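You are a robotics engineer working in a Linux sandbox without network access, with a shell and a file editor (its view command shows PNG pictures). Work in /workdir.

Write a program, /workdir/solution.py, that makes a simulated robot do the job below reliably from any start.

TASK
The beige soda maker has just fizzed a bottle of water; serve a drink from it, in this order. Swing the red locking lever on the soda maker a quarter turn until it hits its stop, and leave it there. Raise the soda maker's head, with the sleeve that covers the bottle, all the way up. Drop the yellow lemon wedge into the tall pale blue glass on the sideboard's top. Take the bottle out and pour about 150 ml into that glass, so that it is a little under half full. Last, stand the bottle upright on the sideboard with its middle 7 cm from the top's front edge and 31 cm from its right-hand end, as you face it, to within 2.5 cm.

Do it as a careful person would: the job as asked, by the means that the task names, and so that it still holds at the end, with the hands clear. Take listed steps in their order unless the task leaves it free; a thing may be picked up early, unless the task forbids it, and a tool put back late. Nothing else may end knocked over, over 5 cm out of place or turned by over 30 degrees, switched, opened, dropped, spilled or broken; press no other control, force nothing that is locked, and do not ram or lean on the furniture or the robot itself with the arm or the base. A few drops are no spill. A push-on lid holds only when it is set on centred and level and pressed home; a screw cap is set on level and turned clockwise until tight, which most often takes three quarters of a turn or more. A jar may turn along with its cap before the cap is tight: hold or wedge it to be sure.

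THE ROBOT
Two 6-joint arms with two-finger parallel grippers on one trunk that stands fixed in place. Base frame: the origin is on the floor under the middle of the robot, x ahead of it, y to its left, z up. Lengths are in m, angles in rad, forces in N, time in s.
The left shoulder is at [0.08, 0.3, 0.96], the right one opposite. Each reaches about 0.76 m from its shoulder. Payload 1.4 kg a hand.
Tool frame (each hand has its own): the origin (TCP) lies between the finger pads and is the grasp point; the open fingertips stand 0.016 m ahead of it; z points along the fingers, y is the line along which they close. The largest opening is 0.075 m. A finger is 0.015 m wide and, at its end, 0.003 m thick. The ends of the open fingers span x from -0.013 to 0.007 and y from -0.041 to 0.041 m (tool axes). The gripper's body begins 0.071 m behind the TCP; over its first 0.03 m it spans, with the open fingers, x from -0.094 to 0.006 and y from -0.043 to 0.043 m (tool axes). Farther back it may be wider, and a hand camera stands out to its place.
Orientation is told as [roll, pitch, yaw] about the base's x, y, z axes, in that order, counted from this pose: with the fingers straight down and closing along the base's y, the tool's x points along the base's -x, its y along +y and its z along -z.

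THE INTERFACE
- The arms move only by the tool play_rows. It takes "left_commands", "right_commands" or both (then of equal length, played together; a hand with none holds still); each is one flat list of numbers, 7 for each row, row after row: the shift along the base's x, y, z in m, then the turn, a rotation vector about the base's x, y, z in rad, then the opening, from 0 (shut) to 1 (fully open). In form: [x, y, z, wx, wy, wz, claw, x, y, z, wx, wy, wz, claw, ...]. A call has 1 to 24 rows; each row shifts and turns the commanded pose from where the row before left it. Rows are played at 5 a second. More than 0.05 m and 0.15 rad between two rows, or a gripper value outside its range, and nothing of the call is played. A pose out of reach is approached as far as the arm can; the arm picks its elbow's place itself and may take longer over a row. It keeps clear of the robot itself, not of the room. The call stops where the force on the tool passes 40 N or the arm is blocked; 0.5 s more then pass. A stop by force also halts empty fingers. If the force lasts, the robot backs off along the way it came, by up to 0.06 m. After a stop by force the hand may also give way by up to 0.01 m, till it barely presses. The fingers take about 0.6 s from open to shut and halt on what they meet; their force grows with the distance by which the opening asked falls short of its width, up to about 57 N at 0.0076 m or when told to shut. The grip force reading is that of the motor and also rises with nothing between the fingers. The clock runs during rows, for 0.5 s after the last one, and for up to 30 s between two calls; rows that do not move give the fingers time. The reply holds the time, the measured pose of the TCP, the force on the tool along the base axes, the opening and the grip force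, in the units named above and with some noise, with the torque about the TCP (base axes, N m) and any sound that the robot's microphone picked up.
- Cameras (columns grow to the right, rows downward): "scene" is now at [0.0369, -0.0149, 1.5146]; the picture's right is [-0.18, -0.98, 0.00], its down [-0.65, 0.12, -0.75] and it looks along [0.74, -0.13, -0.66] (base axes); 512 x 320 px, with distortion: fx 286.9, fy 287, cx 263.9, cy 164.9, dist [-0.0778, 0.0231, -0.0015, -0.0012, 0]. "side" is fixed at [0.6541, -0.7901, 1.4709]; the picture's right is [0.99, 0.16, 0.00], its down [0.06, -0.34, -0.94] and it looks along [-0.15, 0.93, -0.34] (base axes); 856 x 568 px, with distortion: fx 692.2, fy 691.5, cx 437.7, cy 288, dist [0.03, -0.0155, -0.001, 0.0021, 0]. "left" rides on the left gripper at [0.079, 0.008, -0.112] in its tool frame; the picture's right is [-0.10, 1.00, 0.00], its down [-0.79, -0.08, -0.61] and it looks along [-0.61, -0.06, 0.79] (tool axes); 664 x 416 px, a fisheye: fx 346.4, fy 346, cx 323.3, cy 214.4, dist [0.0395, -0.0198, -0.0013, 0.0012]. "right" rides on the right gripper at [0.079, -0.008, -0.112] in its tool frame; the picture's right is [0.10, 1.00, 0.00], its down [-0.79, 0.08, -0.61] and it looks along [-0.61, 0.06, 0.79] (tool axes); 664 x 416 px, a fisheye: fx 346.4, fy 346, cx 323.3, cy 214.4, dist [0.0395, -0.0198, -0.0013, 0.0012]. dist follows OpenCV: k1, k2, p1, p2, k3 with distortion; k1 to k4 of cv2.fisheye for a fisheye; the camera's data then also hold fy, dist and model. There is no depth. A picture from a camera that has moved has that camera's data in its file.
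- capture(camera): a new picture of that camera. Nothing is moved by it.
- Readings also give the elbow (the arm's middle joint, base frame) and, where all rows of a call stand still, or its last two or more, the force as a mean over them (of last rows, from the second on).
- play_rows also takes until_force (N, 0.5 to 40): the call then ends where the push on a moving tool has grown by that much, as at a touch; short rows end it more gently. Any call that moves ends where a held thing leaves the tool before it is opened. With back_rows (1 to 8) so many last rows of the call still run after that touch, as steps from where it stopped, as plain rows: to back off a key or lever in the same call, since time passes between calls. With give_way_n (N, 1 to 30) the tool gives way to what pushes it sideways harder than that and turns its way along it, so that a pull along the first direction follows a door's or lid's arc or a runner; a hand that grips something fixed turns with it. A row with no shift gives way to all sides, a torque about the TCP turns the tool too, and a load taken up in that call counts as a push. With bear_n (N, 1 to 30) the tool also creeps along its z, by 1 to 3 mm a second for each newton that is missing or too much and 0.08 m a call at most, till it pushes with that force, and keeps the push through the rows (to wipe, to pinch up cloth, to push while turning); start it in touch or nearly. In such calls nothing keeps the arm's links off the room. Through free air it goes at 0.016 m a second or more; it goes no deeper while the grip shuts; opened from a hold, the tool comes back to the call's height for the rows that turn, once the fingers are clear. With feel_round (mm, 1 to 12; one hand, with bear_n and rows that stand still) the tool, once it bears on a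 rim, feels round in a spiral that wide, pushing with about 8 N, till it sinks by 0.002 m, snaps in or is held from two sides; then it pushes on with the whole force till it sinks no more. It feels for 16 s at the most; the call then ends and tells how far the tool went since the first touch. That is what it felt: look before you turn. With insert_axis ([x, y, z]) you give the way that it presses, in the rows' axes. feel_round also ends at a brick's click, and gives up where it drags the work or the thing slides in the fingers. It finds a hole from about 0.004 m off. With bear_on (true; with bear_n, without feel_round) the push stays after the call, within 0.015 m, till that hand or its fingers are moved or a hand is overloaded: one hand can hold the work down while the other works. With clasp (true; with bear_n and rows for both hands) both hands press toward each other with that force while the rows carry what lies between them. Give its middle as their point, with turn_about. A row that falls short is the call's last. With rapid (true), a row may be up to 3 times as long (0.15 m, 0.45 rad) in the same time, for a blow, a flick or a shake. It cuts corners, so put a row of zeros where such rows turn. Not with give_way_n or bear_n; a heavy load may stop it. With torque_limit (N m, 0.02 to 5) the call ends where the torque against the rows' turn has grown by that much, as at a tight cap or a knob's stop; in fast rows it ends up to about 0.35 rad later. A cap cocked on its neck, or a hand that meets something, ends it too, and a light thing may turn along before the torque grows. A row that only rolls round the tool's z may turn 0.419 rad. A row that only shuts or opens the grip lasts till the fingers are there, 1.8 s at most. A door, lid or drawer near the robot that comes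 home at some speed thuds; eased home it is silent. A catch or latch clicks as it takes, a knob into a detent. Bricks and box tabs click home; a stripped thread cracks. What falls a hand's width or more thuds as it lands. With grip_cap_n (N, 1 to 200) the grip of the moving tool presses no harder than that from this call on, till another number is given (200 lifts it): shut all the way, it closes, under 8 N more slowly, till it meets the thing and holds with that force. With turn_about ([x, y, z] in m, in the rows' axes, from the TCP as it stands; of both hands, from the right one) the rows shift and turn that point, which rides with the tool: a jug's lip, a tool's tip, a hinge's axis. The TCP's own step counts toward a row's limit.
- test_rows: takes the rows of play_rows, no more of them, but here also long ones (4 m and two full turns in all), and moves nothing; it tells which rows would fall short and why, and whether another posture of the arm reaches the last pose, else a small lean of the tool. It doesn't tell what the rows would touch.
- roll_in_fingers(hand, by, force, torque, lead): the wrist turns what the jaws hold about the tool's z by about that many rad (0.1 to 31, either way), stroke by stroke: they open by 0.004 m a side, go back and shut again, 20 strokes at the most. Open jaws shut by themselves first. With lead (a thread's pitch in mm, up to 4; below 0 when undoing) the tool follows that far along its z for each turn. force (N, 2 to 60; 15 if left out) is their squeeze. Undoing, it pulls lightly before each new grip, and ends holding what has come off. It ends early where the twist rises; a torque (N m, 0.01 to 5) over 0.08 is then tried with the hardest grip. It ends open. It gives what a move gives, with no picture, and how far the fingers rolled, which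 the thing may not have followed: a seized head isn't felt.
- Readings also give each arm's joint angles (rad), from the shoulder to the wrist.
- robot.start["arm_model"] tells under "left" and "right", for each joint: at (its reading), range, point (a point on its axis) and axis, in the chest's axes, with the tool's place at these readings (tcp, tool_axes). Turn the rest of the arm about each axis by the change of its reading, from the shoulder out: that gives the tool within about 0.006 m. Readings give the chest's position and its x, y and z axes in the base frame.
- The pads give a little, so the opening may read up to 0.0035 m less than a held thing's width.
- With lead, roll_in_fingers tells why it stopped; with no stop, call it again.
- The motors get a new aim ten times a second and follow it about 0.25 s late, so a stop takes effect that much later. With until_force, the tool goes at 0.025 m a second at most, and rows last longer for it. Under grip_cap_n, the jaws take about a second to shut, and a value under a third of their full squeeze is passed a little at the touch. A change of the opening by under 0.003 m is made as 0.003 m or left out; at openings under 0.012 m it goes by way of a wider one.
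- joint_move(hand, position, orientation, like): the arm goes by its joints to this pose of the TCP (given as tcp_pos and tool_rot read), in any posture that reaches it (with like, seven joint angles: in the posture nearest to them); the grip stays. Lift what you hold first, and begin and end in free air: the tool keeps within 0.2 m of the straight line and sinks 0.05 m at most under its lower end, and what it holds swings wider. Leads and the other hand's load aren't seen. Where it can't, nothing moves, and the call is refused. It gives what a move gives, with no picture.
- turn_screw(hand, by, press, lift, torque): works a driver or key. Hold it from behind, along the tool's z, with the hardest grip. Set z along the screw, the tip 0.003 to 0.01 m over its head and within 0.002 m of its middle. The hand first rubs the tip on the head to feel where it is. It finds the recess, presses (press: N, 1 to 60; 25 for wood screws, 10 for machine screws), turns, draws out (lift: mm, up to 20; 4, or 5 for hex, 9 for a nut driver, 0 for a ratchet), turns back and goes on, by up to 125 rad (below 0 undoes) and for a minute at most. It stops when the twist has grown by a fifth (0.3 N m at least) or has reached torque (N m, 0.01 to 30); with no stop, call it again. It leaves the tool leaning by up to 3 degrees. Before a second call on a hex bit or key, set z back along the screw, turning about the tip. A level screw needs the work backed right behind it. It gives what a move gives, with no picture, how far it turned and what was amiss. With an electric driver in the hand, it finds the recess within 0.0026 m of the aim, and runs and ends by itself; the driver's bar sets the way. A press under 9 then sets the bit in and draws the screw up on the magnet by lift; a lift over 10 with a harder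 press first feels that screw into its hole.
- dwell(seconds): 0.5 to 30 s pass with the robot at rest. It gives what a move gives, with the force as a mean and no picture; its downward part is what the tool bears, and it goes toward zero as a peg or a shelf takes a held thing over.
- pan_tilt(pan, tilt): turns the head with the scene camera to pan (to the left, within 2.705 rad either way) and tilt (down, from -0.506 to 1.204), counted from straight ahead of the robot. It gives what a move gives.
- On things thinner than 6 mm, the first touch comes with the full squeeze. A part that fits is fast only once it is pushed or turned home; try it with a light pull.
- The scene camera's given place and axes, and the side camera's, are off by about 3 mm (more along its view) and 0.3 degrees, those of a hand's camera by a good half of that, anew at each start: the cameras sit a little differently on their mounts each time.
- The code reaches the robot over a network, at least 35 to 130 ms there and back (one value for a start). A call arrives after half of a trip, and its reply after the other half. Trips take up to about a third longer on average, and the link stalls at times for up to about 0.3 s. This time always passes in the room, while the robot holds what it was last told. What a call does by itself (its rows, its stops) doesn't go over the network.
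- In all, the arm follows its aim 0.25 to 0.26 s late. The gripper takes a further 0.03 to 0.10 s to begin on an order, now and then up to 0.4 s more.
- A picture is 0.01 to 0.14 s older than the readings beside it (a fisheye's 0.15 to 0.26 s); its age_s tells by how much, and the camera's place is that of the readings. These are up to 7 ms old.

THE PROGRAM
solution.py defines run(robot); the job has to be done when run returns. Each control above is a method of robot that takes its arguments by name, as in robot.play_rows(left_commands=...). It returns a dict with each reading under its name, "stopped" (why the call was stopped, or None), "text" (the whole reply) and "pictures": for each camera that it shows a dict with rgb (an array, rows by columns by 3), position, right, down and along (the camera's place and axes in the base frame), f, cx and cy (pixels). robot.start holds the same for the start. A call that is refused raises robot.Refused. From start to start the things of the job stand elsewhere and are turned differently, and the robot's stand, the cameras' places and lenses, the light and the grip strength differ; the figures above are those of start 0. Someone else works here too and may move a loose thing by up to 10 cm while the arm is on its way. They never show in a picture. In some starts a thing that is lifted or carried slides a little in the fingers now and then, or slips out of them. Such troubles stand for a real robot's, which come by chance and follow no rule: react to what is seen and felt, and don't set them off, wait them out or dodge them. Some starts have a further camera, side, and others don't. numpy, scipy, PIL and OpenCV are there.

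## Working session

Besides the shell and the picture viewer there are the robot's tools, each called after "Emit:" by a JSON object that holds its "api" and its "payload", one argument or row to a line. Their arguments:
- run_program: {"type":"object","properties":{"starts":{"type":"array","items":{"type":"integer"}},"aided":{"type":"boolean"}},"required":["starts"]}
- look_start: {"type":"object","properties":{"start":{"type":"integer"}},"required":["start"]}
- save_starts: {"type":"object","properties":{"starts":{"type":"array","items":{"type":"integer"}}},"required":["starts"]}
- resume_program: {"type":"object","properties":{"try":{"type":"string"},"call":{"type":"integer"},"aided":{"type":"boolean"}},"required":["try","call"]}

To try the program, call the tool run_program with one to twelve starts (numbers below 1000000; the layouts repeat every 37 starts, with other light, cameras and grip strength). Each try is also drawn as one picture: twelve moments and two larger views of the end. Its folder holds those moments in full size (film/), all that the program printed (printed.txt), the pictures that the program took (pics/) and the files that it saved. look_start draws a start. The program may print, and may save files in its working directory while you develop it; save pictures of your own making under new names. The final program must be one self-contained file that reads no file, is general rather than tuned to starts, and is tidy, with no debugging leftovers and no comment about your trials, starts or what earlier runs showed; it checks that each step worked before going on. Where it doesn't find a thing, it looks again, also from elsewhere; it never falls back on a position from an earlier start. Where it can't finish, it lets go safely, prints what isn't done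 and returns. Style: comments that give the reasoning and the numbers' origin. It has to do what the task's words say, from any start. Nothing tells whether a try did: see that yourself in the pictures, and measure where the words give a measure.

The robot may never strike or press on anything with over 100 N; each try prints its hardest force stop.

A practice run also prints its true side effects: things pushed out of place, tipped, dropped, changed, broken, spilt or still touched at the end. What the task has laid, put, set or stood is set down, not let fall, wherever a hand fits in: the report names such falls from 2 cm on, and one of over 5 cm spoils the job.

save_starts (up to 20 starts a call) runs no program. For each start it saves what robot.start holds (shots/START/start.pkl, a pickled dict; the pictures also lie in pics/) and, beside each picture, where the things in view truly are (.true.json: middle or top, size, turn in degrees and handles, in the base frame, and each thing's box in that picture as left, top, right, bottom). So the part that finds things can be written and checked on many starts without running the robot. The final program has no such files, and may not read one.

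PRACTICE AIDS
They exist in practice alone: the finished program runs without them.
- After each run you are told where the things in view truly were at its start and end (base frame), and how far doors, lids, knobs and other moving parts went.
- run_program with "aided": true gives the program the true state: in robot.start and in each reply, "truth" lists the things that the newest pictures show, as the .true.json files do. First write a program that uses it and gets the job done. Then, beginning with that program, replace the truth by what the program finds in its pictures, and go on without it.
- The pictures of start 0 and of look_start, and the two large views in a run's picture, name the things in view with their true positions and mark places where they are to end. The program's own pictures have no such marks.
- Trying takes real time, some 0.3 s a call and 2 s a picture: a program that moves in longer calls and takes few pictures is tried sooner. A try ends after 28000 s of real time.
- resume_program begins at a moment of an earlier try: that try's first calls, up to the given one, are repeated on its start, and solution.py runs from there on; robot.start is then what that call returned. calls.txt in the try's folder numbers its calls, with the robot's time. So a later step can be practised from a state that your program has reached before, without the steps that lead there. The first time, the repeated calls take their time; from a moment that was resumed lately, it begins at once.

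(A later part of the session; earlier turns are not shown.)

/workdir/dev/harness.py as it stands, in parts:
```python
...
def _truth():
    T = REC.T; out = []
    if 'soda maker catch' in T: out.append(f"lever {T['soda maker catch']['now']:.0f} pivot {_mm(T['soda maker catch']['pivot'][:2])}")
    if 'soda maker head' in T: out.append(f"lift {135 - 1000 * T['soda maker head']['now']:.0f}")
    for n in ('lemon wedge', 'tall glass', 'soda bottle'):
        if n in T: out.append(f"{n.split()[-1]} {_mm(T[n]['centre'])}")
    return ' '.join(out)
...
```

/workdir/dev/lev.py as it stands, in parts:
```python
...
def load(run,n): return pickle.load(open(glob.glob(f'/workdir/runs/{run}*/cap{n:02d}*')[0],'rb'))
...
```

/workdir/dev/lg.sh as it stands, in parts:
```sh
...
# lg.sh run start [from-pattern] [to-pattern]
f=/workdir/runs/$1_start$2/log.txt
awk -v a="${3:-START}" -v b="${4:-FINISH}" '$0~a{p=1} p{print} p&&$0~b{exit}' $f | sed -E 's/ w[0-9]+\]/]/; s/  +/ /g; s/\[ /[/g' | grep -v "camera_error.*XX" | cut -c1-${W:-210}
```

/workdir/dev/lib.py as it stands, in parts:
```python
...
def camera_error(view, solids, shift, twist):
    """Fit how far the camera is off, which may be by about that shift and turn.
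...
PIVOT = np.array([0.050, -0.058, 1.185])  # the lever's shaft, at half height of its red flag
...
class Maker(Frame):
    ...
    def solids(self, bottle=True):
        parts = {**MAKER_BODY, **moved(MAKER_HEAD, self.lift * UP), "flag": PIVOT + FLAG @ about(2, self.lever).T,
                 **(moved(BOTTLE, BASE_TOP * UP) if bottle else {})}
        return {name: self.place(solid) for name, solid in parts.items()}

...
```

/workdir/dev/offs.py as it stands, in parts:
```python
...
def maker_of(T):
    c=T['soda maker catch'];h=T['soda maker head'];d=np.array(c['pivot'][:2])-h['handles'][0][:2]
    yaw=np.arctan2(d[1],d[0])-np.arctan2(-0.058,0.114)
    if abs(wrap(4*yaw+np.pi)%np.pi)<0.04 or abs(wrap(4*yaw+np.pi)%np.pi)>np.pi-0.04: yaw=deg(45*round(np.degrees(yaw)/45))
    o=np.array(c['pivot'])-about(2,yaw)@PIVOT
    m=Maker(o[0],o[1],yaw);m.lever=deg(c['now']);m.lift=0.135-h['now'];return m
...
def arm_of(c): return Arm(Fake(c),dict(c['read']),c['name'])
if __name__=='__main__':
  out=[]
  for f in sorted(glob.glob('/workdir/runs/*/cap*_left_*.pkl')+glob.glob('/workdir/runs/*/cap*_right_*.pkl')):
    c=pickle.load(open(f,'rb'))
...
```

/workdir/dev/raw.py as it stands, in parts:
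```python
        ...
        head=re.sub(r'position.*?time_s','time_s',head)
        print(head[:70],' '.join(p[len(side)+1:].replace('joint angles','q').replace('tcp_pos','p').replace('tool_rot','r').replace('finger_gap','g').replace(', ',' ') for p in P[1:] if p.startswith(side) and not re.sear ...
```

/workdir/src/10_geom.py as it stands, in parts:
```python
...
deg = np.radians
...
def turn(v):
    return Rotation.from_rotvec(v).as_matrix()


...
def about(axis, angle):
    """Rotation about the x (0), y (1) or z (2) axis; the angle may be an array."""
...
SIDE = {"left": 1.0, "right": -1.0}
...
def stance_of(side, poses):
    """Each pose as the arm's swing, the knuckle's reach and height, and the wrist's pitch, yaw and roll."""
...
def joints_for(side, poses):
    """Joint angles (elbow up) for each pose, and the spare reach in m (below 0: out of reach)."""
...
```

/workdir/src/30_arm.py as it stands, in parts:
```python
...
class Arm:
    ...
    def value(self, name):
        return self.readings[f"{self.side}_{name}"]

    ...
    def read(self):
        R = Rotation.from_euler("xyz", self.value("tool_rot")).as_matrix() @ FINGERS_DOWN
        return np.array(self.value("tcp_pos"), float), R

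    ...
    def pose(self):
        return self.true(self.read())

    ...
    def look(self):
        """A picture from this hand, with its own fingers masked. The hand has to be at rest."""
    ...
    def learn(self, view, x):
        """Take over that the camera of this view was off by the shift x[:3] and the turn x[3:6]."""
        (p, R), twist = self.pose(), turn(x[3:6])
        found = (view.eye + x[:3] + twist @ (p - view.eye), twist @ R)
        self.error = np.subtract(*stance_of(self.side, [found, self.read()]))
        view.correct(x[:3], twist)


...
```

```bash
cd /workdir/dev; cat > refit.py <<'E'
import sys,re,os
from offs import *
def maker_true(T):
    c=T['soda maker catch'];h=T['soda maker head'];d=np.array(c['pivot'][:2])-h['handles'][0][:2]
    yaw=np.arctan2(d[1],d[0])-np.arctan2(-0.058,0.114)
    o=np.array(c['pivot'])-about(2,yaw)@PIVOT
    return Maker(o[0],o[1],yaw,deg(c['now']),0.135-h['now'])
if __name__=='__main__':
  for d in sys.argv[1:]:
    d='/workdir/runs/'+d;out=[]
    tot={int(m[1]):(np.array(m[2].split(),float)/1000,deg(np.array(m[3].split(),float))) for m in re.finditer(r'learn . cap (\d+) moved \[.*?\] total \[(.*?)\] \[(.*?)\]',open(d+'/log.txt').read())}
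    for f in sorted(glob.glob(d+'/cap*_left_*.pkl')+glob.glob(d+'/cap*_right_*.pkl')):
        c=pickle.load(open(f,'rb'));n=int(re.search(r'cap(\d+)',f)[1])
        if n not in tot or c['tag'] not in('fix','measure'): continue
        a=arm_of(c);m=maker_true(c['T']);p,R=a.read()
        a.error=np.subtract(*stance_of(a.side,[(p+tot[n][0]-[0.005,0,0],turn(tot[n][1])@R),(p,R)]))
        v=a.look();b=c['T']['soda bottle']['centre'];inside=np.linalg.norm(b[:2]-m.origin[:2])<0.01
        fit=camera_error(v,m.solids(inside),0.006,0.02)
        if fit.score<0.58 or len(fit.hits)<300: continue
        a.learn(v,fit.x)
        out.append(dict(n=n,call=c['call'],side=a.side,read=a.read(),true=a.pose(),q=np.delete(a.value('joint angles'),2),err=a.error,sd=fit.error,held=not inside,score=fit.score))
    pickle.dump(out,open(d+'/refit.pk','wb'))
E
export OMP_NUM_THREADS=1; python3 refit.py 036_start{0,1,2,11} & python3 refit.py 036_start{10,14,23,20}; wait
cat > /tmp/p.py <<'E'
import sys;sys.path[:0]=['/workdir/dev']
from offs import *
np.set_printoptions(precision=1,suppress=True,linewidth=200,sign=' ',floatmode='fixed')
for s in (1,10,14,23,11):
  o=pickle.load(open(f'/workdir/runs/036_start{s}/refit.pk','rb'))
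  for side in SIDE:
    for r in o:
      if r['side']==side:
        q,qt=joints_for(side,[r['read'],r['true']])[0]
        print(s,side[0],'%2d'%r['n'],'H' if r['held'] else ' ','q',np.degrees(q).round(0).astype(int),'dq',np.degrees(qt-q),'dp',((r['true'][0]-r['read'][0])*1000).round().astype(int),'drh',(r['err'][1:3]*1000).round(),'dtip %.1f'%np.degrees(r['err'][3]))
E
python3 /tmp/p.py
```

```text
1 l  8   q [ 45  19 101 -29 139  90] dq [-0.4  1.8 -1.1  1.4  0.2 -1.8] dp [  7   0 -15] drh [ 7.0 -6.0] dtip 2.0
1 l  9   q [ 39  28  87 -26 134  92] dq [-0.1  1.8 -1.3  1.9  0.0 -1.6] dp [  6  -4 -16] drh [ 7.0 -6.0] dtip 2.4
1 l 10   q [ 42  20  96 -29 137  91] dq [-0.8  1.6 -0.8  1.6 -0.9 -1.4] dp [  9   0 -16] drh [ 6.0 -6.0] dtip 2.4
1 l 11   q [ 16   2 113 -27  60 -88] dq [ 0.0  2.1 -1.2  2.2  0.3 -0.3] dp [  9  -2 -17] drh [ 9.0 -5.0] dtip 3.1
1 l 12   q [ 17   6 109 -28  62 -89] dq [-0.3  2.0 -1.2  2.6  0.1 -0.3] dp [ 10   1 -18] drh [ 8.0 -4.0] dtip 3.4
1 l 13   q [ 13  -5  98  -6  58 -90] dq [ 0.3  1.1  0.6  0.9  1.0 -0.1] dp [  7  -1 -18] drh [ 6.0 -7.0] dtip 2.6
1 l 17   q [ -9  35  63  42  42 -46] dq [-0.3  4.1 -6.3  5.9  0.4 -1.2] dp [ 3  4 -9] drh [14.0 -2.0] dtip 3.7
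1 l 23   q [ 18   9 126 -57  73   4] dq [-0.0  1.8 -1.9  3.4  0.6 -0.6] dp [  9  -1 -15] drh [ 8.0 -1.0] dtip 3.3
1 l 25 H q [ 38 -10 126  -5 112  77] dq [-0.1  2.0 -1.1  2.5  0.6 -1.9] dp [  3   2 -16] drh [ 8.0 -2.0] dtip 3.4
1 l 47 H q [ 19 -17 138 -43  91   1] dq [ 0.4  2.2 -0.6  1.7  1.0 -0.6] dp [  7  -2 -18] drh [ 8.0 -4.0] dtip 3.3
1 l 48 H q [ 18 -15 142 -48  91   0] dq [ 0.2  2.7 -0.8  1.4  0.6 -0.5] dp [  8  -2 -19] drh [ 9.0 -5.0] dtip 3.3
1 l 50 H q [ 17 -17 152 -58  91   0] dq [ 0.1  2.3 -1.2  2.0  1.1 -0.6] dp [  8   0 -14] drh [ 8.0 -1.0] dtip 3.1
1 l 51 H q [ 18  -5 141 -57  91   0] dq [ 0.5  1.7 -1.8  3.5  1.1 -0.5] dp [  7  -3 -14] drh [ 8.0  1.0] dtip 3.4
1 r  5   q [ 24   4  99 -12  91   0] dq [-1.2  2.9 -3.1  4.6 -1.8 -2.0] dp [ 11  -3 -19] drh [13.0 -1.0] dtip 4.5
1 r  6   q [ 25   7  95 -16  91   2] dq [-1.2  2.9 -2.4  3.7 -1.7 -1.8] dp [ 13  -3 -22] drh [13.0 -4.0] dtip 4.2
1 r  7   q [ 20   2  99 -16  86   2] dq [-0.9  3.0 -1.9  2.5 -2.0 -1.7] dp [ 12   0 -21] drh [14.0 -6.0] dtip 3.6
10 l 20   q [ 59  20  83  20  90   2] dq [ 0.7  0.6 -0.8  1.2  2.1 -0.3] dp [ 0  0 -3] drh [ 3.0 -0.0] dtip 1.0
10 l 21   q [ 59  34 104 -58  90   2] dq [ 0.7  0.5 -1.4  1.8  2.0 -0.2] dp [ 1 -4 -2] drh [ 4.0  2.0] dtip 0.9
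10 r  5   q [  9  13  97 -20  96 -90] dq [ 0.6 -4.6  5.3 -4.3  1.6  0.3] dp [-23  -2  16] drh [-21.0   1.0] dtip -3.7
10 r  6   q [  7  22  85 -14  93 -90] dq [ 0.7 -4.8  6.3 -5.2  1.4  0.3] dp [-22   0  16] drh [-21.0   1.0] dtip -3.7
10 r  7   q [  3  19  89 -15  89 -90] dq [ 0.8 -4.6  5.8 -4.9  2.0  0.5] dp [-21   1  16] drh [-21.0   1.0] dtip -3.7
10 r  8   q [  7  17 104 -27  87 -90] dq [ 1.6 -4.1  5.2 -4.9  3.9  0.3] dp [-21   1  16] drh [-20.0   0.0] dtip -3.7
10 r  9   q [  5  30  85 -21  85 -91] dq [ 1.0 -4.6  6.6 -5.7  2.4  0.4] dp [-21   2  16] drh [-21.0   1.0] dtip -3.6
10 r 10   q [  7  22  95 -23  87 -90] dq [ 1.1 -4.2  5.8 -5.3  2.9  0.3] dp [-21   0  16] drh [-20.0   0.0] dtip -3.8
10 r 11   q [ 21  20 108 -47 121  81] dq [ 2.3 -3.2  4.2 -4.9  4.0 -0.6] dp [-23   3  16] drh [-16.0   1.0] dtip -4.0
10 r 12   q [ 16  22 102 -41 115  85] dq [ 2.0 -3.5  4.7 -5.0  3.8 -0.4] dp [-22   3  16] drh [-17.0   1.0] dtip -3.8
10 r 13   q [ 21  10  98 -27 119  83] dq [ 2.6 -3.1  2.9 -3.6  4.4 -0.4] dp [-21   4  17] drh [-14.0   3.0] dtip -3.8
10 r 23   q [  1  16 115 -43  76   3] dq [ 1.3 -3.7  4.9 -4.6  2.9  0.1] dp [-16   4  14] drh [-19.0  -0.0] dtip -3.5
10 r 24   q [  6  33  90 -36  86   0] dq [ 1.2 -3.8  6.2 -6.3  2.9  0.1] dp [-18   3  16] drh [-19.0  -1.0] dtip -3.9
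10 r 25 H q [ 13 -30 139  10 110  78] dq [ 3.8 -4.7  1.9  0.0  5.2  0.9] dp [-13   5  13] drh [-17.0   1.0] dtip -2.8
10 r 41 H q [ 26  17 112 -43  86   0] dq [ 2.2 -2.7  3.7 -3.6  3.8 -0.4] dp [-16   4  10] drh [-14.0  -1.0] dtip -2.6
10 r 45 H q [ 34  17 103 -34 115  -4] dq [ 2.9 -2.4  3.8 -5.1  4.1 -0.7] dp [-20   6  11] drh [-12.0  -3.0] dtip -3.7
10 r 46 H q [ 34  18 108 -41 115  -4] dq [ 3.0 -2.4  3.7 -5.2  4.4 -0.8] dp [-21   6  12] drh [-13.0  -2.0] dtip -3.8
14 l 45 H q [ 26  12 126 -55  90   1] dq [-0.4 -0.9 -0.2  0.2 -0.8 -1.2] dp [ 0  3  9] drh [-1.0  5.0] dtip -0.9
14 l 46 H q [ 26  19 115 -52  90   1] dq [-0.3 -0.3 -0.2 -0.4 -0.6 -1.3] dp [ 1  2  6] drh [-0.0  2.0] dtip -0.9
14 l 47 H q [ 21  20 103 -36  62   6] dq [ 0.0  0.7  0.8 -2.9 -0.5 -1.2] dp [ 1 -1 -2] drh [ 1.0 -8.0] dtip -1.4
14 l 48 H q [ 20  20 106 -43  62   5] dq [-0.4  1.0  0.5 -3.0 -1.5 -1.0] dp [ 1  1 -2] drh [ 2.0 -8.0] dtip -1.5
14 r  5   q [ 10  26  96 -55  81  34] dq [-0.0  3.7 -4.8  5.3  1.8 -0.0] dp [ 22  -2 -20] drh [17.0 -4.0] dtip 4.2
14 r  6   q [ 11  30  87 -52  81  33] dq [-0.1  4.1 -5.4  5.4  1.8  0.2] dp [ 24  -1 -20] drh [17.0 -4.0] dtip 4.1
14 r  7   q [ 11  30  89 -55  81  32] dq [ 0.3  3.9 -5.1  5.3  1.9 -0.3] dp [ 22   2 -21] drh [17.0 -4.0] dtip 4.2
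14 r  8   q [ 19  14 109 -48  88 -60] dq [ 0.3  2.9 -4.1  5.9  2.7 -0.5] dp [ 17   0 -18] drh [ 15.0   2.0] dtip 4.7
14 r  9   q [ 19  33  79 -38  88 -60] dq [ 0.2  3.4 -5.3  6.6  2.8 -0.7] dp [ 16  -1 -20] drh [14.0 -1.0] dtip 4.7
14 r 10   q [ 19  25  94 -46  88 -60] dq [ 0.3  3.0 -4.8  7.0  2.6 -0.7] dp [ 17   1 -20] drh [ 14.0   1.0] dtip 5.2
14 r 11   q [  1  26  92 -35  37 -88] dq [ 1.0  2.9 -4.0  5.5  3.3  0.1] dp [ 18   3 -17] drh [13.0 -1.0] dtip 4.3
14 r 12   q [  5  39  70 -24  41 -90] dq [ 0.7  3.7 -6.2  7.1  3.3 -0.2] dp [ 19   1 -18] drh [14.0 -1.0] dtip 4.6
14 r 13   q [  3  31  82 -27  39 -89] dq [ 1.0  3.2 -4.4  5.7  3.3  0.0] dp [ 17   4 -19] drh [13.0 -2.0] dtip 4.4
14 r 14   q [ 27  14 113 -52 112  84] dq [ 0.1  3.3 -2.9  3.6  2.6 -0.6] dp [ 18   2 -23] drh [14.0 -6.0] dtip 4.0
14 r 15   q [ 26  17 108 -49 111  86] dq [ 0.7  3.1 -3.0  3.8  3.0 -0.7] dp [ 16   5 -22] drh [14.0 -5.0] dtip 3.9
14 r 16   q [ 29   2 105 -32 114  85] dq [ 0.1  3.2 -2.1  2.8  2.6 -0.6] dp [ 18   2 -23] drh [15.0 -6.0] dtip 3.9
14 r 20   q [  40   20   89   21  127   34] dq [-0.7  2.5 -2.3  3.1  1.5 -1.7] dp [  5 -10 -12] drh [11.0 -5.0] dtip 3.3
14 r 24   q [ 10  21 123 -68  90   3] dq [ 0.3  2.2 -3.8  6.4  1.9 -0.6] dp [ 15  -1 -18] drh [ 14.0   2.0] dtip 4.7
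14 r 26   q [ 20  21 109 -52  91   0] dq [ 0.1  3.0 -4.2  5.6  2.7 -0.4] dp [ 16  -1 -19] drh [15.0 -1.0] dtip 4.4
14 r 27   q [ 20  30  94 -47  89   0] dq [ 0.3  3.3 -4.7  5.7  2.8 -0.6] dp [ 16   0 -21] drh [15.0 -3.0] dtip 4.4
14 r 28 H q [  6  23  88  -2  70 -75] dq [ 0.8  3.6 -4.7  6.2  3.4  0.9] dp [  7   0 -23] drh [16.0 -2.0] dtip 5.1
14 r 42 H q [ 31  16 105 -43  88   0] dq [-0.4  2.5 -3.7  6.6  1.6  0.1] dp [ 15  -1 -21] drh [ 12.0   2.0] dtip 5.4
14 r 43 H q [ 33  20 108 -50  91  -1] dq [-0.4  2.6 -4.0  7.2  1.8  0.0] dp [ 16  -1 -23] drh [ 14.0   2.0] dtip 5.8
23 l 11   q [ 33   2 114 -26 113  90] dq [ 3.1 -6.0  6.1 -6.3  3.5 -0.2] dp [-34   2  25] drh [-28.0  -1.0] dtip -6.2
23 l 12   q [ 27  17  97 -17 107  91] dq [ 2.4 -5.9  7.7 -8.0  2.9 -0.1] dp [-31  -1  25] drh [-28.0  -1.0] dtip -6.2
23 l 13   q [  31    4   90    2  110   90] dq [ 3.3 -6.2  7.0 -7.5  3.7 -0.3] dp [-33  -1  25] drh [-28.0  -3.0] dtip -6.6
23 r  5   q [ 18  27  97 -55  81   4] dq [ 0.0  2.6 -3.4  4.9  0.8 -3.2] dp [ 16   0 -19] drh [12.0 -2.0] dtip 4.1
23 r  6   q [ 19  28  91 -56  81   7] dq [-0.1  2.7 -3.3  4.4  0.4 -3.0] dp [ 17   0 -19] drh [11.0 -3.0] dtip 3.8
23 r  7   q [ 17  29  94 -59  80   7] dq [ 0.3  2.6 -3.4  5.1  0.7 -3.3] dp [ 16   4 -20] drh [12.0 -3.0] dtip 4.2
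23 r  8   q [ 15  18 102 -34  54 -87] dq [-0.1  2.7 -2.5  3.3  0.4 -2.4] dp [ 13   1 -18] drh [11.0 -5.0] dtip 3.5
23 r  9   q [ 19  30  83 -28  59 -87] dq [-0.6  2.9 -3.9  4.8 -0.1 -2.6] dp [ 14  -2 -17] drh [12.0 -3.0] dtip 3.8
23 r 10   q [ 18  23  94 -30  57 -87] dq [-0.4  2.8 -3.0  3.8 -0.1 -2.4] dp [ 13   1 -18] drh [12.0 -5.0] dtip 3.7
23 r 20   q [ 12   9  84  30  89   5] dq [-0.5  2.4 -1.7  2.8 -0.6 -3.2] dp [  2  -4 -16] drh [12.0 -5.0] dtip 3.5
23 r 21   q [ 12  14 132 -68  91   4] dq [ 0.1  1.9 -2.6  4.6  0.2 -3.0] dp [ 11   0 -17] drh [11.0 -0.0] dtip 4.0
23 r 23   q [ 30  19 110 -52  91   2] dq [-0.5  2.4 -3.1  4.6 -0.0 -2.7] dp [ 14  -1 -18] drh [12.0 -1.0] dtip 4.0
23 r 24   q [ 30  29  96 -46  91   2] dq [-0.5  2.5 -3.4  4.9  0.1 -2.9] dp [ 14  -2 -19] drh [11.0 -2.0] dtip 4.0
23 r 39 H q [ 39  16 106 -43  92   1] dq [-0.4  2.7 -3.2  5.1  0.9 -2.4] dp [ 14   1 -21] drh [13.0 -2.0] dtip 4.6
23 r 40 H q [ 39  17 110 -50  90   2] dq [-0.2  2.8 -2.9  4.9  0.9 -2.5] dp [ 13   3 -24] drh [12.0 -3.0] dtip 4.8
23 r 42 H q [ 40  15 120 -63  91   3] dq [-0.7  2.4 -2.4  4.0  0.2 -2.6] dp [ 16   1 -20] drh [11.0 -3.0] dtip 4.0
11 l  5   q [ 30  24 112 -67 100 -94] dq [ 1.8 -6.0  7.8 -7.6  0.8 -1.8] dp [-41   8  25] drh [-30.0   3.0] dtip -5.8
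11 l  6   q [ 26  50  58 -34  97 -91] dq [  1.3  -9.0  15.1 -11.4  -0.4  -1.5] dp [-42   2  24] drh [-32.0   3.0] dtip -5.3
```

```bash
cd /workdir; ls; wc -l src/*; cat build.sh; cat src/10_geom* src/30_arm*
```

```text
__pycache__
build.sh
dev
geo.py
mont.py
pics
runs
shots
solution.py
src
start0
tab.py
v
  217 src/10_geom.py
  270 src/20_vision.py
  112 src/25_things.py
  236 src/30_arm.py
  177 src/40_finding.py
  212 src/50_workplace.py
  172 src/60_maker.py
  221 src/70_lemon.py
  234 src/80_bottle.py
   19 src/90_run.py
 1870 total
#!/bin/bash
# build.sh extra.py : the program + development harness ; build.sh : the final program
cd /workdir
cat src/*.py > /tmp/final.py; cp /tmp/final.py dev/lib.py
cat /tmp/final.py "$@" > solution.py
python3 -m py_compile solution.py && echo built
import functools
import itertools
import re

import cv2
import numpy as np
from scipy.ndimage import gaussian_filter, maximum_filter
from scipy.spatial import ConvexHull
from scipy.spatial.transform import Rotation


class Trouble(Exception):
    """A step that can't be done or didn't work."""


# ---------------------------------------------------------------- small geometry

UP = np.array([0.0, 0.0, 1.0])
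deg = np.radians


def unit(v):
    return v / (np.linalg.norm(v, axis=-1, keepdims=True) + 1e-12)


def turn(v):
    return Rotation.from_rotvec(v).as_matrix()


def turn_of(R):
    return Rotation.from_matrix(R).as_rotvec()


def about(axis, angle):
    """Rotation about the x (0), y (1) or z (2) axis; the angle may be an array."""
    c, s = np.cos(angle), np.sin(angle)
    R = np.zeros(np.shape(angle) + (3, 3))
    i, j = (axis + 1) % 3, (axis + 2) % 3
    R[..., axis, axis], R[..., i, i], R[..., j, j], R[..., j, i], R[..., i, j] = 1, c, c, s, -s
    return R


def heading(angle):
    return np.array([np.cos(angle), np.sin(angle), 0.0])


def level(v):
    """The level direction that v points in."""
    return unit(v * [1, 1, 0])


def azimuth(v):
    return np.arctan2(v[1], v[0])


def wrap(angle):
    return (angle + np.pi) % (2 * np.pi) - np.pi


FINGERS_DOWN = np.diag([-1.0, 1.0, -1.0])


def aim(yaw, pitch, roll=0.0):
    """Tool axes with the fingers along yaw, pitch above level; at roll 0 the camera hangs below."""
    return about(2, yaw) @ about(1, -np.pi / 2 - pitch) @ FINGERS_DOWN @ about(2, roll)


def between(a, b, step=0.01, angle=0.06):
    """Poses (place, axes) on the straight way from a to b, without a."""
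    d, w = b[0] - a[0], turn_of(b[1] @ a[1].T)
    n = max(1, int(np.ceil(max(np.linalg.norm(d) / step, np.linalg.norm(w) / angle))))
    return [(a[0] + d * k / n, turn(w * k / n) @ a[1]) for k in range(1, n + 1)]


def along(poses, step=0.01, angle=0.06):
    return poses[:1] + [p for a, b in zip(poses, poses[1:]) for p in between(a, b, step, angle)]


# ---------------------------------------------------------------- the arms' kinematics and shape
# Lengths and ranges are those of robot.start["arm_model"], without its idle third joint.

SIDE = {"left": 1.0, "right": -1.0}
UPPER_ARM, FOREARM, FOREARM_KINK, WRIST = 0.264, 0.2522, 0.240, 0.0741
WRIST_TO_TCP = np.array([0.0441, 0.0, 0.1662])
JOINT_LOW = np.array([-2.583, -1.536, 0.035, -1.536, 0.035, -2.059])
JOINT_HIGH = np.array([3.019, 2.059, 3.054, 1.536, 3.107, 2.059])
FULL_GAP = 0.075


def mount(side):
    return np.array([0.06, 0.3 * SIDE[side], 0.96])


def bearing(side, point):
    return azimuth(point - mount(side))


def stance_of(side, poses):
    """Each pose as the arm's swing, the knuckle's reach and height, and the wrist's pitch, yaw and roll."""
    P, R = np.array([p[0] for p in poses]), np.array([p[1] for p in poses])
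    W = P - R @ WRIST_TO_TCP - mount(side)
    swing = np.arctan2(W[:, 1], W[:, 0])
    R = about(2, -swing) @ R
    x, z = R[:, :, 0], R[:, :, 2]
    tip = (np.arctan2(z[:, 0], z[:, 2]) + np.pi / 2) % (2 * np.pi) - np.pi / 2
    x0 = np.stack([np.cos(tip), 0 * tip, -np.sin(tip)], 1)
    return np.stack([swing, np.hypot(W[:, 0], W[:, 1]) - WRIST * np.sin(tip), W[:, 2] - WRIST * np.cos(tip), tip,
                     np.arcsin(np.clip(z[:, 1], -1, 1)),
                     np.arctan2((x * np.cross(z, x0)).sum(1), (x * x0).sum(1))], 1)


def poses_of(side, stances):
    swing, r, h, tip, yaw, roll = np.transpose(stances)
    R = about(2, swing) @ about(1, tip) @ about(0, -yaw) @ about(2, roll)
    r, h = r + WRIST * np.sin(tip), h + WRIST * np.cos(tip)
    return list(zip(mount(side) + np.stack([r * np.cos(swing), r * np.sin(swing), h], 1) + R @ WRIST_TO_TCP, R))


def joints_for(side, poses):
    """Joint angles (elbow up) for each pose, and the spare reach in m (below 0: out of reach)."""
    s, (swing, r, h, tip, yaw, roll) = SIDE[side], stance_of(side, poses).T
    span = np.hypot(r - 0.02, h)
    bend = np.arccos(np.clip((span ** 2 - UPPER_ARM ** 2 - FOREARM ** 2) / (2 * UPPER_ARM * FOREARM), -1, 1))
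    lean = np.arctan2(r - 0.02, h) - np.arctan2(FOREARM * np.sin(bend), UPPER_ARM + FOREARM * np.cos(bend))
    Q = np.stack([-s * swing, lean, bend + FOREARM_KINK, tip - lean - bend - FOREARM_KINK,
                  np.pi / 2 + s * yaw, -s * roll], 1)
    # A radian short of a joint's end counts like 0.1 m of reach.
    spare = np.minimum(UPPER_ARM + FOREARM - span, 0.1 * np.minimum(Q - JOINT_LOW, JOINT_HIGH - Q).min(1))
    return Q, spare


def links_at(side, Q):
    """The TCP's places and axes for rows of joint angles, and balls that fill the arm up to the wrist."""
    s, Q = SIDE[side], np.atleast_2d(Q)
    swing = about(2, -s * Q[:, 0])

    def ray_at(angle):
        return (swing @ np.stack([np.sin(angle), 0 * angle, np.cos(angle)], 1)[..., None])[..., 0]

    tip = Q[:, 1] + Q[:, 2] + Q[:, 3]
    shoulder = mount(side) + 0.02 * swing[:, :, 0]
    elbow = shoulder + UPPER_ARM * ray_at(Q[:, 1])
    knuckle = elbow + FOREARM * ray_at(Q[:, 1] + Q[:, 2] - FOREARM_KINK)
    wrist = knuckle + WRIST * ray_at(tip)
    R = swing @ about(1, tip) @ about(0, -s * (Q[:, 4] - np.pi / 2)) @ about(2, -s * Q[:, 5])
    heel, outward = elbow + 0.06 * ray_at(Q[:, 1] + Q[:, 2] - np.pi / 2), ray_at(tip - np.pi / 2)
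    balls = [shoulder + (elbow - shoulder) * t for t in (0.35, 0.55, 0.75, 1.0)]
    balls += [heel + (knuckle - heel) * t for t in np.linspace(0, 1, 7)]
    balls += [(knuckle + wrist) / 2, wrist + 0.045 * outward, wrist + 0.07 * outward]
    return wrist + R @ WRIST_TO_TCP, R, np.stack(balls, 1)


# Radii of those balls, measured in pictures: upper arm, elbow, forearm, wrist and its motor.
LINK_RADII = np.array([0.04] * 3 + [0.055] + [0.04] * 7 + [0.038, 0.04, 0.04])
# Sections of a finger, measured likewise: z, x from, x to, thickness. It is a tapering plate.
FINGER = np.array([[0.016, -0.009, 0.006, 0.003], [-0.012, -0.028, 0.008, 0.007],
                   [-0.055, -0.060, 0.011, 0.024], [-0.080, -0.075, 0.011, 0.024]])


def finger_points(gap, sign, depths=FINGER[:, 0], across=2):
    cut = [[np.interp(-z, -FINGER[:, 0], FINGER[:, k]) for k in (1, 2, 3)] for z in depths]
    return np.array([[x, sign * y, z] for z, (x0, x1, thick) in zip(depths, cut)
                     for x in np.linspace(x0, x1, across) for y in (gap / 2, gap / 2 + thick)])


def inside_finger(local):
    """How far points of the tool frame lie within the fingers' outline, seen along the line of closing."""
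    x, z = local[..., 0], local[..., 2]
    x0, x1 = (np.interp(-z, -FINGER[:, 0], FINGER[:, k]) for k in (1, 2))
    return np.minimum(np.minimum(0.83 * (x - x0), x1 - x), FINGER[0, 0] - z)  # that edge slants by 34 degrees


@functools.lru_cache(None)
def hand_balls(side, gap):
    """Balls (x, y, z, radius in the tool frame) that fill a hand: fingers, body, motor and camera."""
    depths = [0.016, 0.004, -0.012, -0.026, -0.04, -0.055, -0.07]
    balls = [[*p, 0.001] for sign in (1, -1) for p in finger_points(gap, sign, depths, 3)]
    balls += [[x, y, -0.086, 0.016] for x in (-0.079, -0.056, -0.032, -0.009) for y in (-0.028, 0, 0.028)]
    balls += [[-0.044, 0, z, 0.036] for z in (-0.115, -0.145, -0.175)]
    balls += [[x, 0.005 * SIDE[side], -0.122, 0.009] for x in (0.0, 0.017, 0.034, 0.051, 0.068)]
    return np.array(balls + [[0.086, 0.008 * SIDE[side], -0.12, 0.021]])


# ---------------------------------------------------------------- what is in the way

def block(middle, yaw, half_a, half_b, low, high, corner=0.0):
    """An upright box with rounded upright edges, as a row of numbers."""
    return [middle[0], middle[1], yaw, half_a, half_b, low, high, corner]


def post(middle, radius, low, high):
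    return block(middle, 0.0, radius, radius, low, high, radius)


def distance_to(blocks, P):
    """Signed distance from each point to the nearest block."""
    x, y, yaw, half_a, half_b, low, high, corner = np.asarray(blocks).T
    dx, dy = P[..., 0, None] - x, P[..., 1, None] - y
    a = np.abs(dx * np.cos(yaw) + dy * np.sin(yaw)) - half_a + corner
    b = np.abs(dy * np.cos(yaw) - dx * np.sin(yaw)) - half_b + corner
    flat = np.hypot(np.maximum(a, 0), np.maximum(b, 0)) + np.minimum(np.maximum(a, b), 0) - corner
    tall = np.maximum(low - P[..., 2, None], P[..., 2, None] - high)
    return (np.hypot(np.maximum(flat, 0), np.maximum(tall, 0)) + np.minimum(np.maximum(flat, tall), 0)).min(-1)


def gaps_to(blocks, poses, balls):
    """For each pose, the least gap between the blocks and balls that ride with the tool."""
    centres = np.array([p + balls[:, :3] @ R.T for p, R in poses])
    return (distance_to(blocks, centres) - balls[:, 3]).min(1)


def clearance(side, poses, balls, blocks):
    """The same for the whole arm. Its links count 0.01 m thicker, since no camera checks where they are."""
    links = links_at(side, joints_for(side, poses)[0])[2]
    return np.minimum(gaps_to(blocks, poses, balls), (distance_to(blocks, links) - LINK_RADII - 0.01).min(1))


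# ---------------------------------------------------------------- one arm

# The joints act like springs with dry friction. Both were measured against the robot's readings.
STIFFNESS = np.array([80.0, 80.0, 80.0, 16.0, 10.0, 10.0])       # N m per rad
FRICTION = np.array([3.0, 12.5, 7.0, 6.5, 4.5, 4.5]) / 1000      # rad by which a joint stops short
STILL = [0.0] * 6


class Arm:
    """Moves one hand. Poses are true ones: the motors' readings, put right by what the camera found."""

    def __init__(self, robot, readings, side):
        self.robot, self.readings, self.side = robot, readings, side
        self.error = np.zeros(6)                         # from the stance as read to the true one
        self.opening = min(1.0, self.gap() / FULL_GAP)
        self.load = np.zeros((0, 4))                     # balls that fill what the hand carries
        self.push_at = np.zeros(3)                       # where the push acts, in the tool frame
        self.heard = ""
        self.start_afresh()

    def start_afresh(self):
        self.told = self.read()                          # the pose that the robot last was told
        self.goal = self.told                            # the pose that it is meant to read
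        self.lead = (np.zeros(3), np.eye(3))             # what trim() found it has to be told on top
        self.slack = np.zeros(6)                         # the way each joint last went, -1 to 1
        self.push = np.zeros(3)                          # the force that the hand is meant to exert

    def value(self, name):
        return self.readings[f"{self.side}_{name}"]

    def gap(self):
        return float(self.value("finger_gap"))

    def read(self):
        R = Rotation.from_euler("xyz", self.value("tool_rot")).as_matrix() @ FINGERS_DOWN
        return np.array(self.value("tcp_pos"), float), R

    def true(self, pose):
        return poses_of(self.side, stance_of(self.side, [pose]) + self.error)[0]

    def pose(self):
        return self.true(self.read())

    def meant(self):
        return self.true(self.goal)

    def as_read(self, poses):
        return poses_of(self.side, stance_of(self.side, poses) - self.error)

    def spare(self, poses):
        """The reach that is left at each pose."""
        return np.minimum(joints_for(self.side, poses)[1], joints_for(self.side, self.as_read(poses))[1])

    def balls(self, gap):
        return np.vstack([hand_balls(self.side, round(gap, 3)), self.load])

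    def hide_in(self, view):
        """Mask this arm in a picture from another camera; 0.015 m more covers the readings' error."""
        p, R = self.pose()
        links, balls = links_at(self.side, joints_for(self.side, [(p, R)])[0])[2][0], self.balls(self.gap())
        for centre, radius in zip(np.vstack([links, p + balls[:, :3] @ R.T]), np.r_[LINK_RADII, balls[:, 3]]):
            depth = (centre - view.eye) @ view.axes[2]
            if depth > 0.1:
                u, v = view.pixel(centre)
                cv2.circle(view.hidden, (int(u), int(v)), int((radius + 0.015) * view.f / depth), 1, -1)

    def rows_for(self, q):
        """Rows that bring the joints to q, against their friction and with the push."""
        P, R, _ = links_at(self.side, q + np.vstack([np.zeros(6), 1e-4 * np.eye(6)]))
        spot = P + R @ self.push_at
        torque = (spot[1:] - spot[0]) @ self.push / 1e-4
        q = q + FRICTION * self.slack + torque / STIFFNESS
        (p,), (R,), _ = links_at(self.side, q)
        rows = []
        for p, R in between(self.told, (p + self.lead[0], self.lead[1] @ R), 0.048, 0.145):
            rows.append([*(p - self.told[0]), *turn_of(R @ self.told[1].T)])
            self.told = (p, R)
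        return rows

    def rows_through(self, poses, speed, push=None):
        """Rows through the poses at that speed (m/s), while the push changes to the one given."""
        step, angle = speed / 5, min(0.13, speed * 1.2)
        fine = along([self.goal] + self.as_read(poses), min(step / 5, 0.002), angle / 5)
        # Near full stretch the true hand strays from its readings unless the elbow goes slowly.
        bend = np.maximum(joints_for(self.side, fine)[0][:, 2] - FOREARM_KINK, 0.25)
        cost = np.cumsum([0] + [max(np.linalg.norm(b[0] - a[0]) / step, np.linalg.norm(turn_of(b[1] @ a[1].T)) / angle,
                                    elbow / 0.11) for a, b, elbow in zip(fine, fine[1:], np.abs(np.diff(np.log(bend))))])
        push = self.push if push is None else np.asarray(push, float)
        count = max(1, int(np.ceil(max(cost[-1], np.linalg.norm(push - self.push) / 4))))  # 4 N fill a row
        picks = [np.abs(cost - c).argmin() for c in np.linspace(0, cost[-1], count + 1)[:-1]] + [-1]
        Q, rows = joints_for(self.side, [fine[k] for k in picks])[0], []
        for before, q, self.push in zip(Q, Q[1:], np.linspace(self.push, push, count + 1)[1:]):
            self.slack = np.clip(self.slack + (q - before) / 0.0015, -1, 1)
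            rows += self.rows_for(q)
        self.goal = fine[-1]
        return rows

    def play(self, rows, **options):
        """Play rows of (shift, turn), and collect what was heard."""
        for first in range(0, len(rows), 24):
            flat = [float(v) for row in rows[first:first + 24] for v in (*row, self.opening)]
            reply = self.robot.play_rows(**{f"{self.side}_commands": flat}, **options)
            self.readings.update(reply)
            self.heard += "".join(line for line in reply["text"].splitlines() if line.startswith("heard"))
            short = max(map(float, re.findall(r"short by ([\d.]+) m", reply["text"])), default=0)
            if reply["stopped"] or short > 0.006:
                self.start_afresh()
                raise Trouble(f"the {self.side} hand was stopped: {reply['stopped'] or 'out of reach'}")

    def follow(self, poses, speed=0.1, rest=0, push=None):
        self.play(self.rows_through(poses, speed, push) + [STILL] * rest)

    def hop(self):
        """Go to the pose last worked out by a joint move, which a sagging load can't stop as it stops rows."""
        p, R = self.told
        angles = Rotation.from_matrix(R @ FINGERS_DOWN).as_euler("xyz")
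        try:
            self.readings.update(self.robot.joint_move(hand=self.side, position=p.tolist(), orientation=angles.tolist(),
                                                       like=list(self.value("joint angles"))))
        except self.robot.Refused as refusal:
            raise Trouble(f"the {self.side} arm can't go there: {refusal}") from None
        if self.readings["stopped"]:
            raise Trouble(f"the {self.side} hand was stopped with its load: {self.readings['stopped']}")

    def carry(self, poses, push=None):
        """Go through the poses with a load, in hops so short that it neither sloshes nor swings wide."""
        for pose in along([self.meant()] + poses, 0.08, 0.45)[1:]:
            self.rows_through([pose], 0.1, push)
            self.hop()

    def miss(self):
        """Shift and turn from where the hand reads to where it is meant to."""
        p, R = self.read()
        return self.goal[0] - p, turn_of(self.goal[1] @ R.T)

    def trim(self, within=0.0015, times=3):
        """In free air, make up what the hand still misses its goal by."""
        for _ in range(times):
            d, w = self.miss()
            if np.linalg.norm(d) < within and np.linalg.norm(w) < 12 * within:
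                return
            q, now = joints_for(self.side, [self.goal, self.read()])[0]
            self.slack = np.where(np.abs(q - now) > 0.002, np.sign(q - now), self.slack)
            share = min(0.85, 0.02 / np.linalg.norm(d))
            self.lead = (self.lead[0] + share * d, turn(share * w) @ self.lead[1])
            rows = self.rows_for(q)
            self.hop() if self.push.any() else self.play(rows)

    def set_gap(self, gap, **options):
        self.opening = float(np.clip(gap / FULL_GAP, 0, 1))
        self.play([STILL] * 3, **options)

    def look(self):
        """A picture from this hand, with its own fingers masked. The hand has to be at rest."""
        reply = self.robot.capture(camera=self.side)
        self.readings.update(reply)
        view, (p, R) = View(reply["pictures"][self.side]), self.read()
        body = rounded_box((-0.094, 0.008), (-0.043, 0.043), (-0.16, -0.066))
        for solid in (finger_points(self.gap(), 1), finger_points(self.gap(), -1), body):
            view.hidden |= view.cover(p + solid @ R.T, 6)
        true_p, true_R = self.pose()
        view.correct(true_p + true_R @ R.T @ (view.eye - p) - view.eye, true_R @ R.T)
        return view

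    def learn(self, view, x):
        """Take over that the camera of this view was off by the shift x[:3] and the turn x[3:6]."""
        (p, R), twist = self.pose(), turn(x[3:6])
        found = (view.eye + x[:3] + twist @ (p - view.eye), twist @ R)
        self.error = np.subtract(*stance_of(self.side, [found, self.read()]))
        view.correct(x[:3], twist)


# ---------------------------------------------------------------- choosing how to move

class Plan:
    """One way of doing a move: a hand, its opening, its poses, and a cost for being awkward."""

    def __init__(self, arm, gap, poses, cost=0.0, **details):
        self.arm, self.gap, self.poses, self.cost = arm, gap, poses, cost
        self.__dict__.update(details)

    def gaps(self, blocks, poses=None):
        return clearance(self.arm.side, poses or self.poses, self.arm.balls(self.gap), blocks)


def best_plan(plans, room, wanted=0.005, least_spare=0.007):
    """The cheapest plan that is in reach and touches nothing, or None.

    room(plan) is its least clearance. A plan costs the more the less of that, and of spare reach, it has."""
    for arm in {plan.arm for plan in plans}:
        own = [plan for plan in plans if plan.arm is arm]
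        spare = arm.spare([pose for plan in own for pose in plan.poses])
        for plan, plan.spare in zip(own, np.minimum.reduceat(spare, np.cumsum([0] + [len(p.poses) for p in own[:-1]]))):
            plan.cost += np.exp(-max(plan.spare, 0) / 0.012)
    best = None
    for plan in sorted((plan for plan in plans if plan.spare > least_spare), key=lambda plan: plan.cost):
        if best and plan.cost >= best.cost - 0.01:
            break
        plan.room = room(plan)
        plan.cost += np.exp(-max(plan.room, 0) / wanted)
        if plan.room > 0 and (not best or plan.cost < best.cost):
            best = plan
    return best


def find_way(arm, start, goal, gap, blocks, costs=lambda poses: 0.0):
    """Poses from start to goal, or None. Where the direct way isn't clear, the arm draws in or rises for it."""
    a, b = stance_of(arm.side, [start, goal])
    plans = []
    for inward, up, share in itertools.product((0, 0.03, 0.06, 0.1, 0.15, 0.22), (0, 0.04, 0.09, 0.16), (0.5, 0.25, 0)):
        if inward or up or share == 0.5:
            vias = [a + (b - a) * t + [0, -inward, up, 0, 0, 0] for t in (share, 1 - share)]
            stances = np.concatenate([[a]] + [np.linspace(c, d, 9)[1:] for c, d in zip([a] + vias, vias + [b])])
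            poses = poses_of(arm.side, stances)
            steps = np.linalg.norm(np.diff([p for p, _ in poses], axis=0), axis=1)
            plans.append(Plan(arm, gap, poses, 0.8 * steps.sum() + costs(poses), gone=np.r_[0, np.cumsum(steps)]))

    def room(plan):
        # The ends are given, however tight they are, so that clearance counts for less near them.
        gaps, from_end = plan.gaps(blocks), np.minimum(plan.gone, plan.gone[-1] - plan.gone)
        lack = np.maximum(0.03 - np.where(plan.gone < plan.gone[-1] / 2, gaps[0], gaps[-1]), 0)
        return (gaps + lack * np.maximum(1 - from_end / 0.08, 0)).min() - 0.008

    best = best_plan(plans, room, 0.015, min(0.004, arm.spare([start])[0] - 0.002))
    return best and best.poses[1:]


def thinned(start, poses, step=0.075, angle=0.42):
    """Few of these poses, the last among them, yet so many that they lie within a hop of each other."""
    kept = [start]
    for pose, after in zip(poses, poses[1:]):
        if len(between(kept[-1], after, step, angle)) > 1:
            kept.append(pose)
    return kept[1:] + poses[-1:]
```

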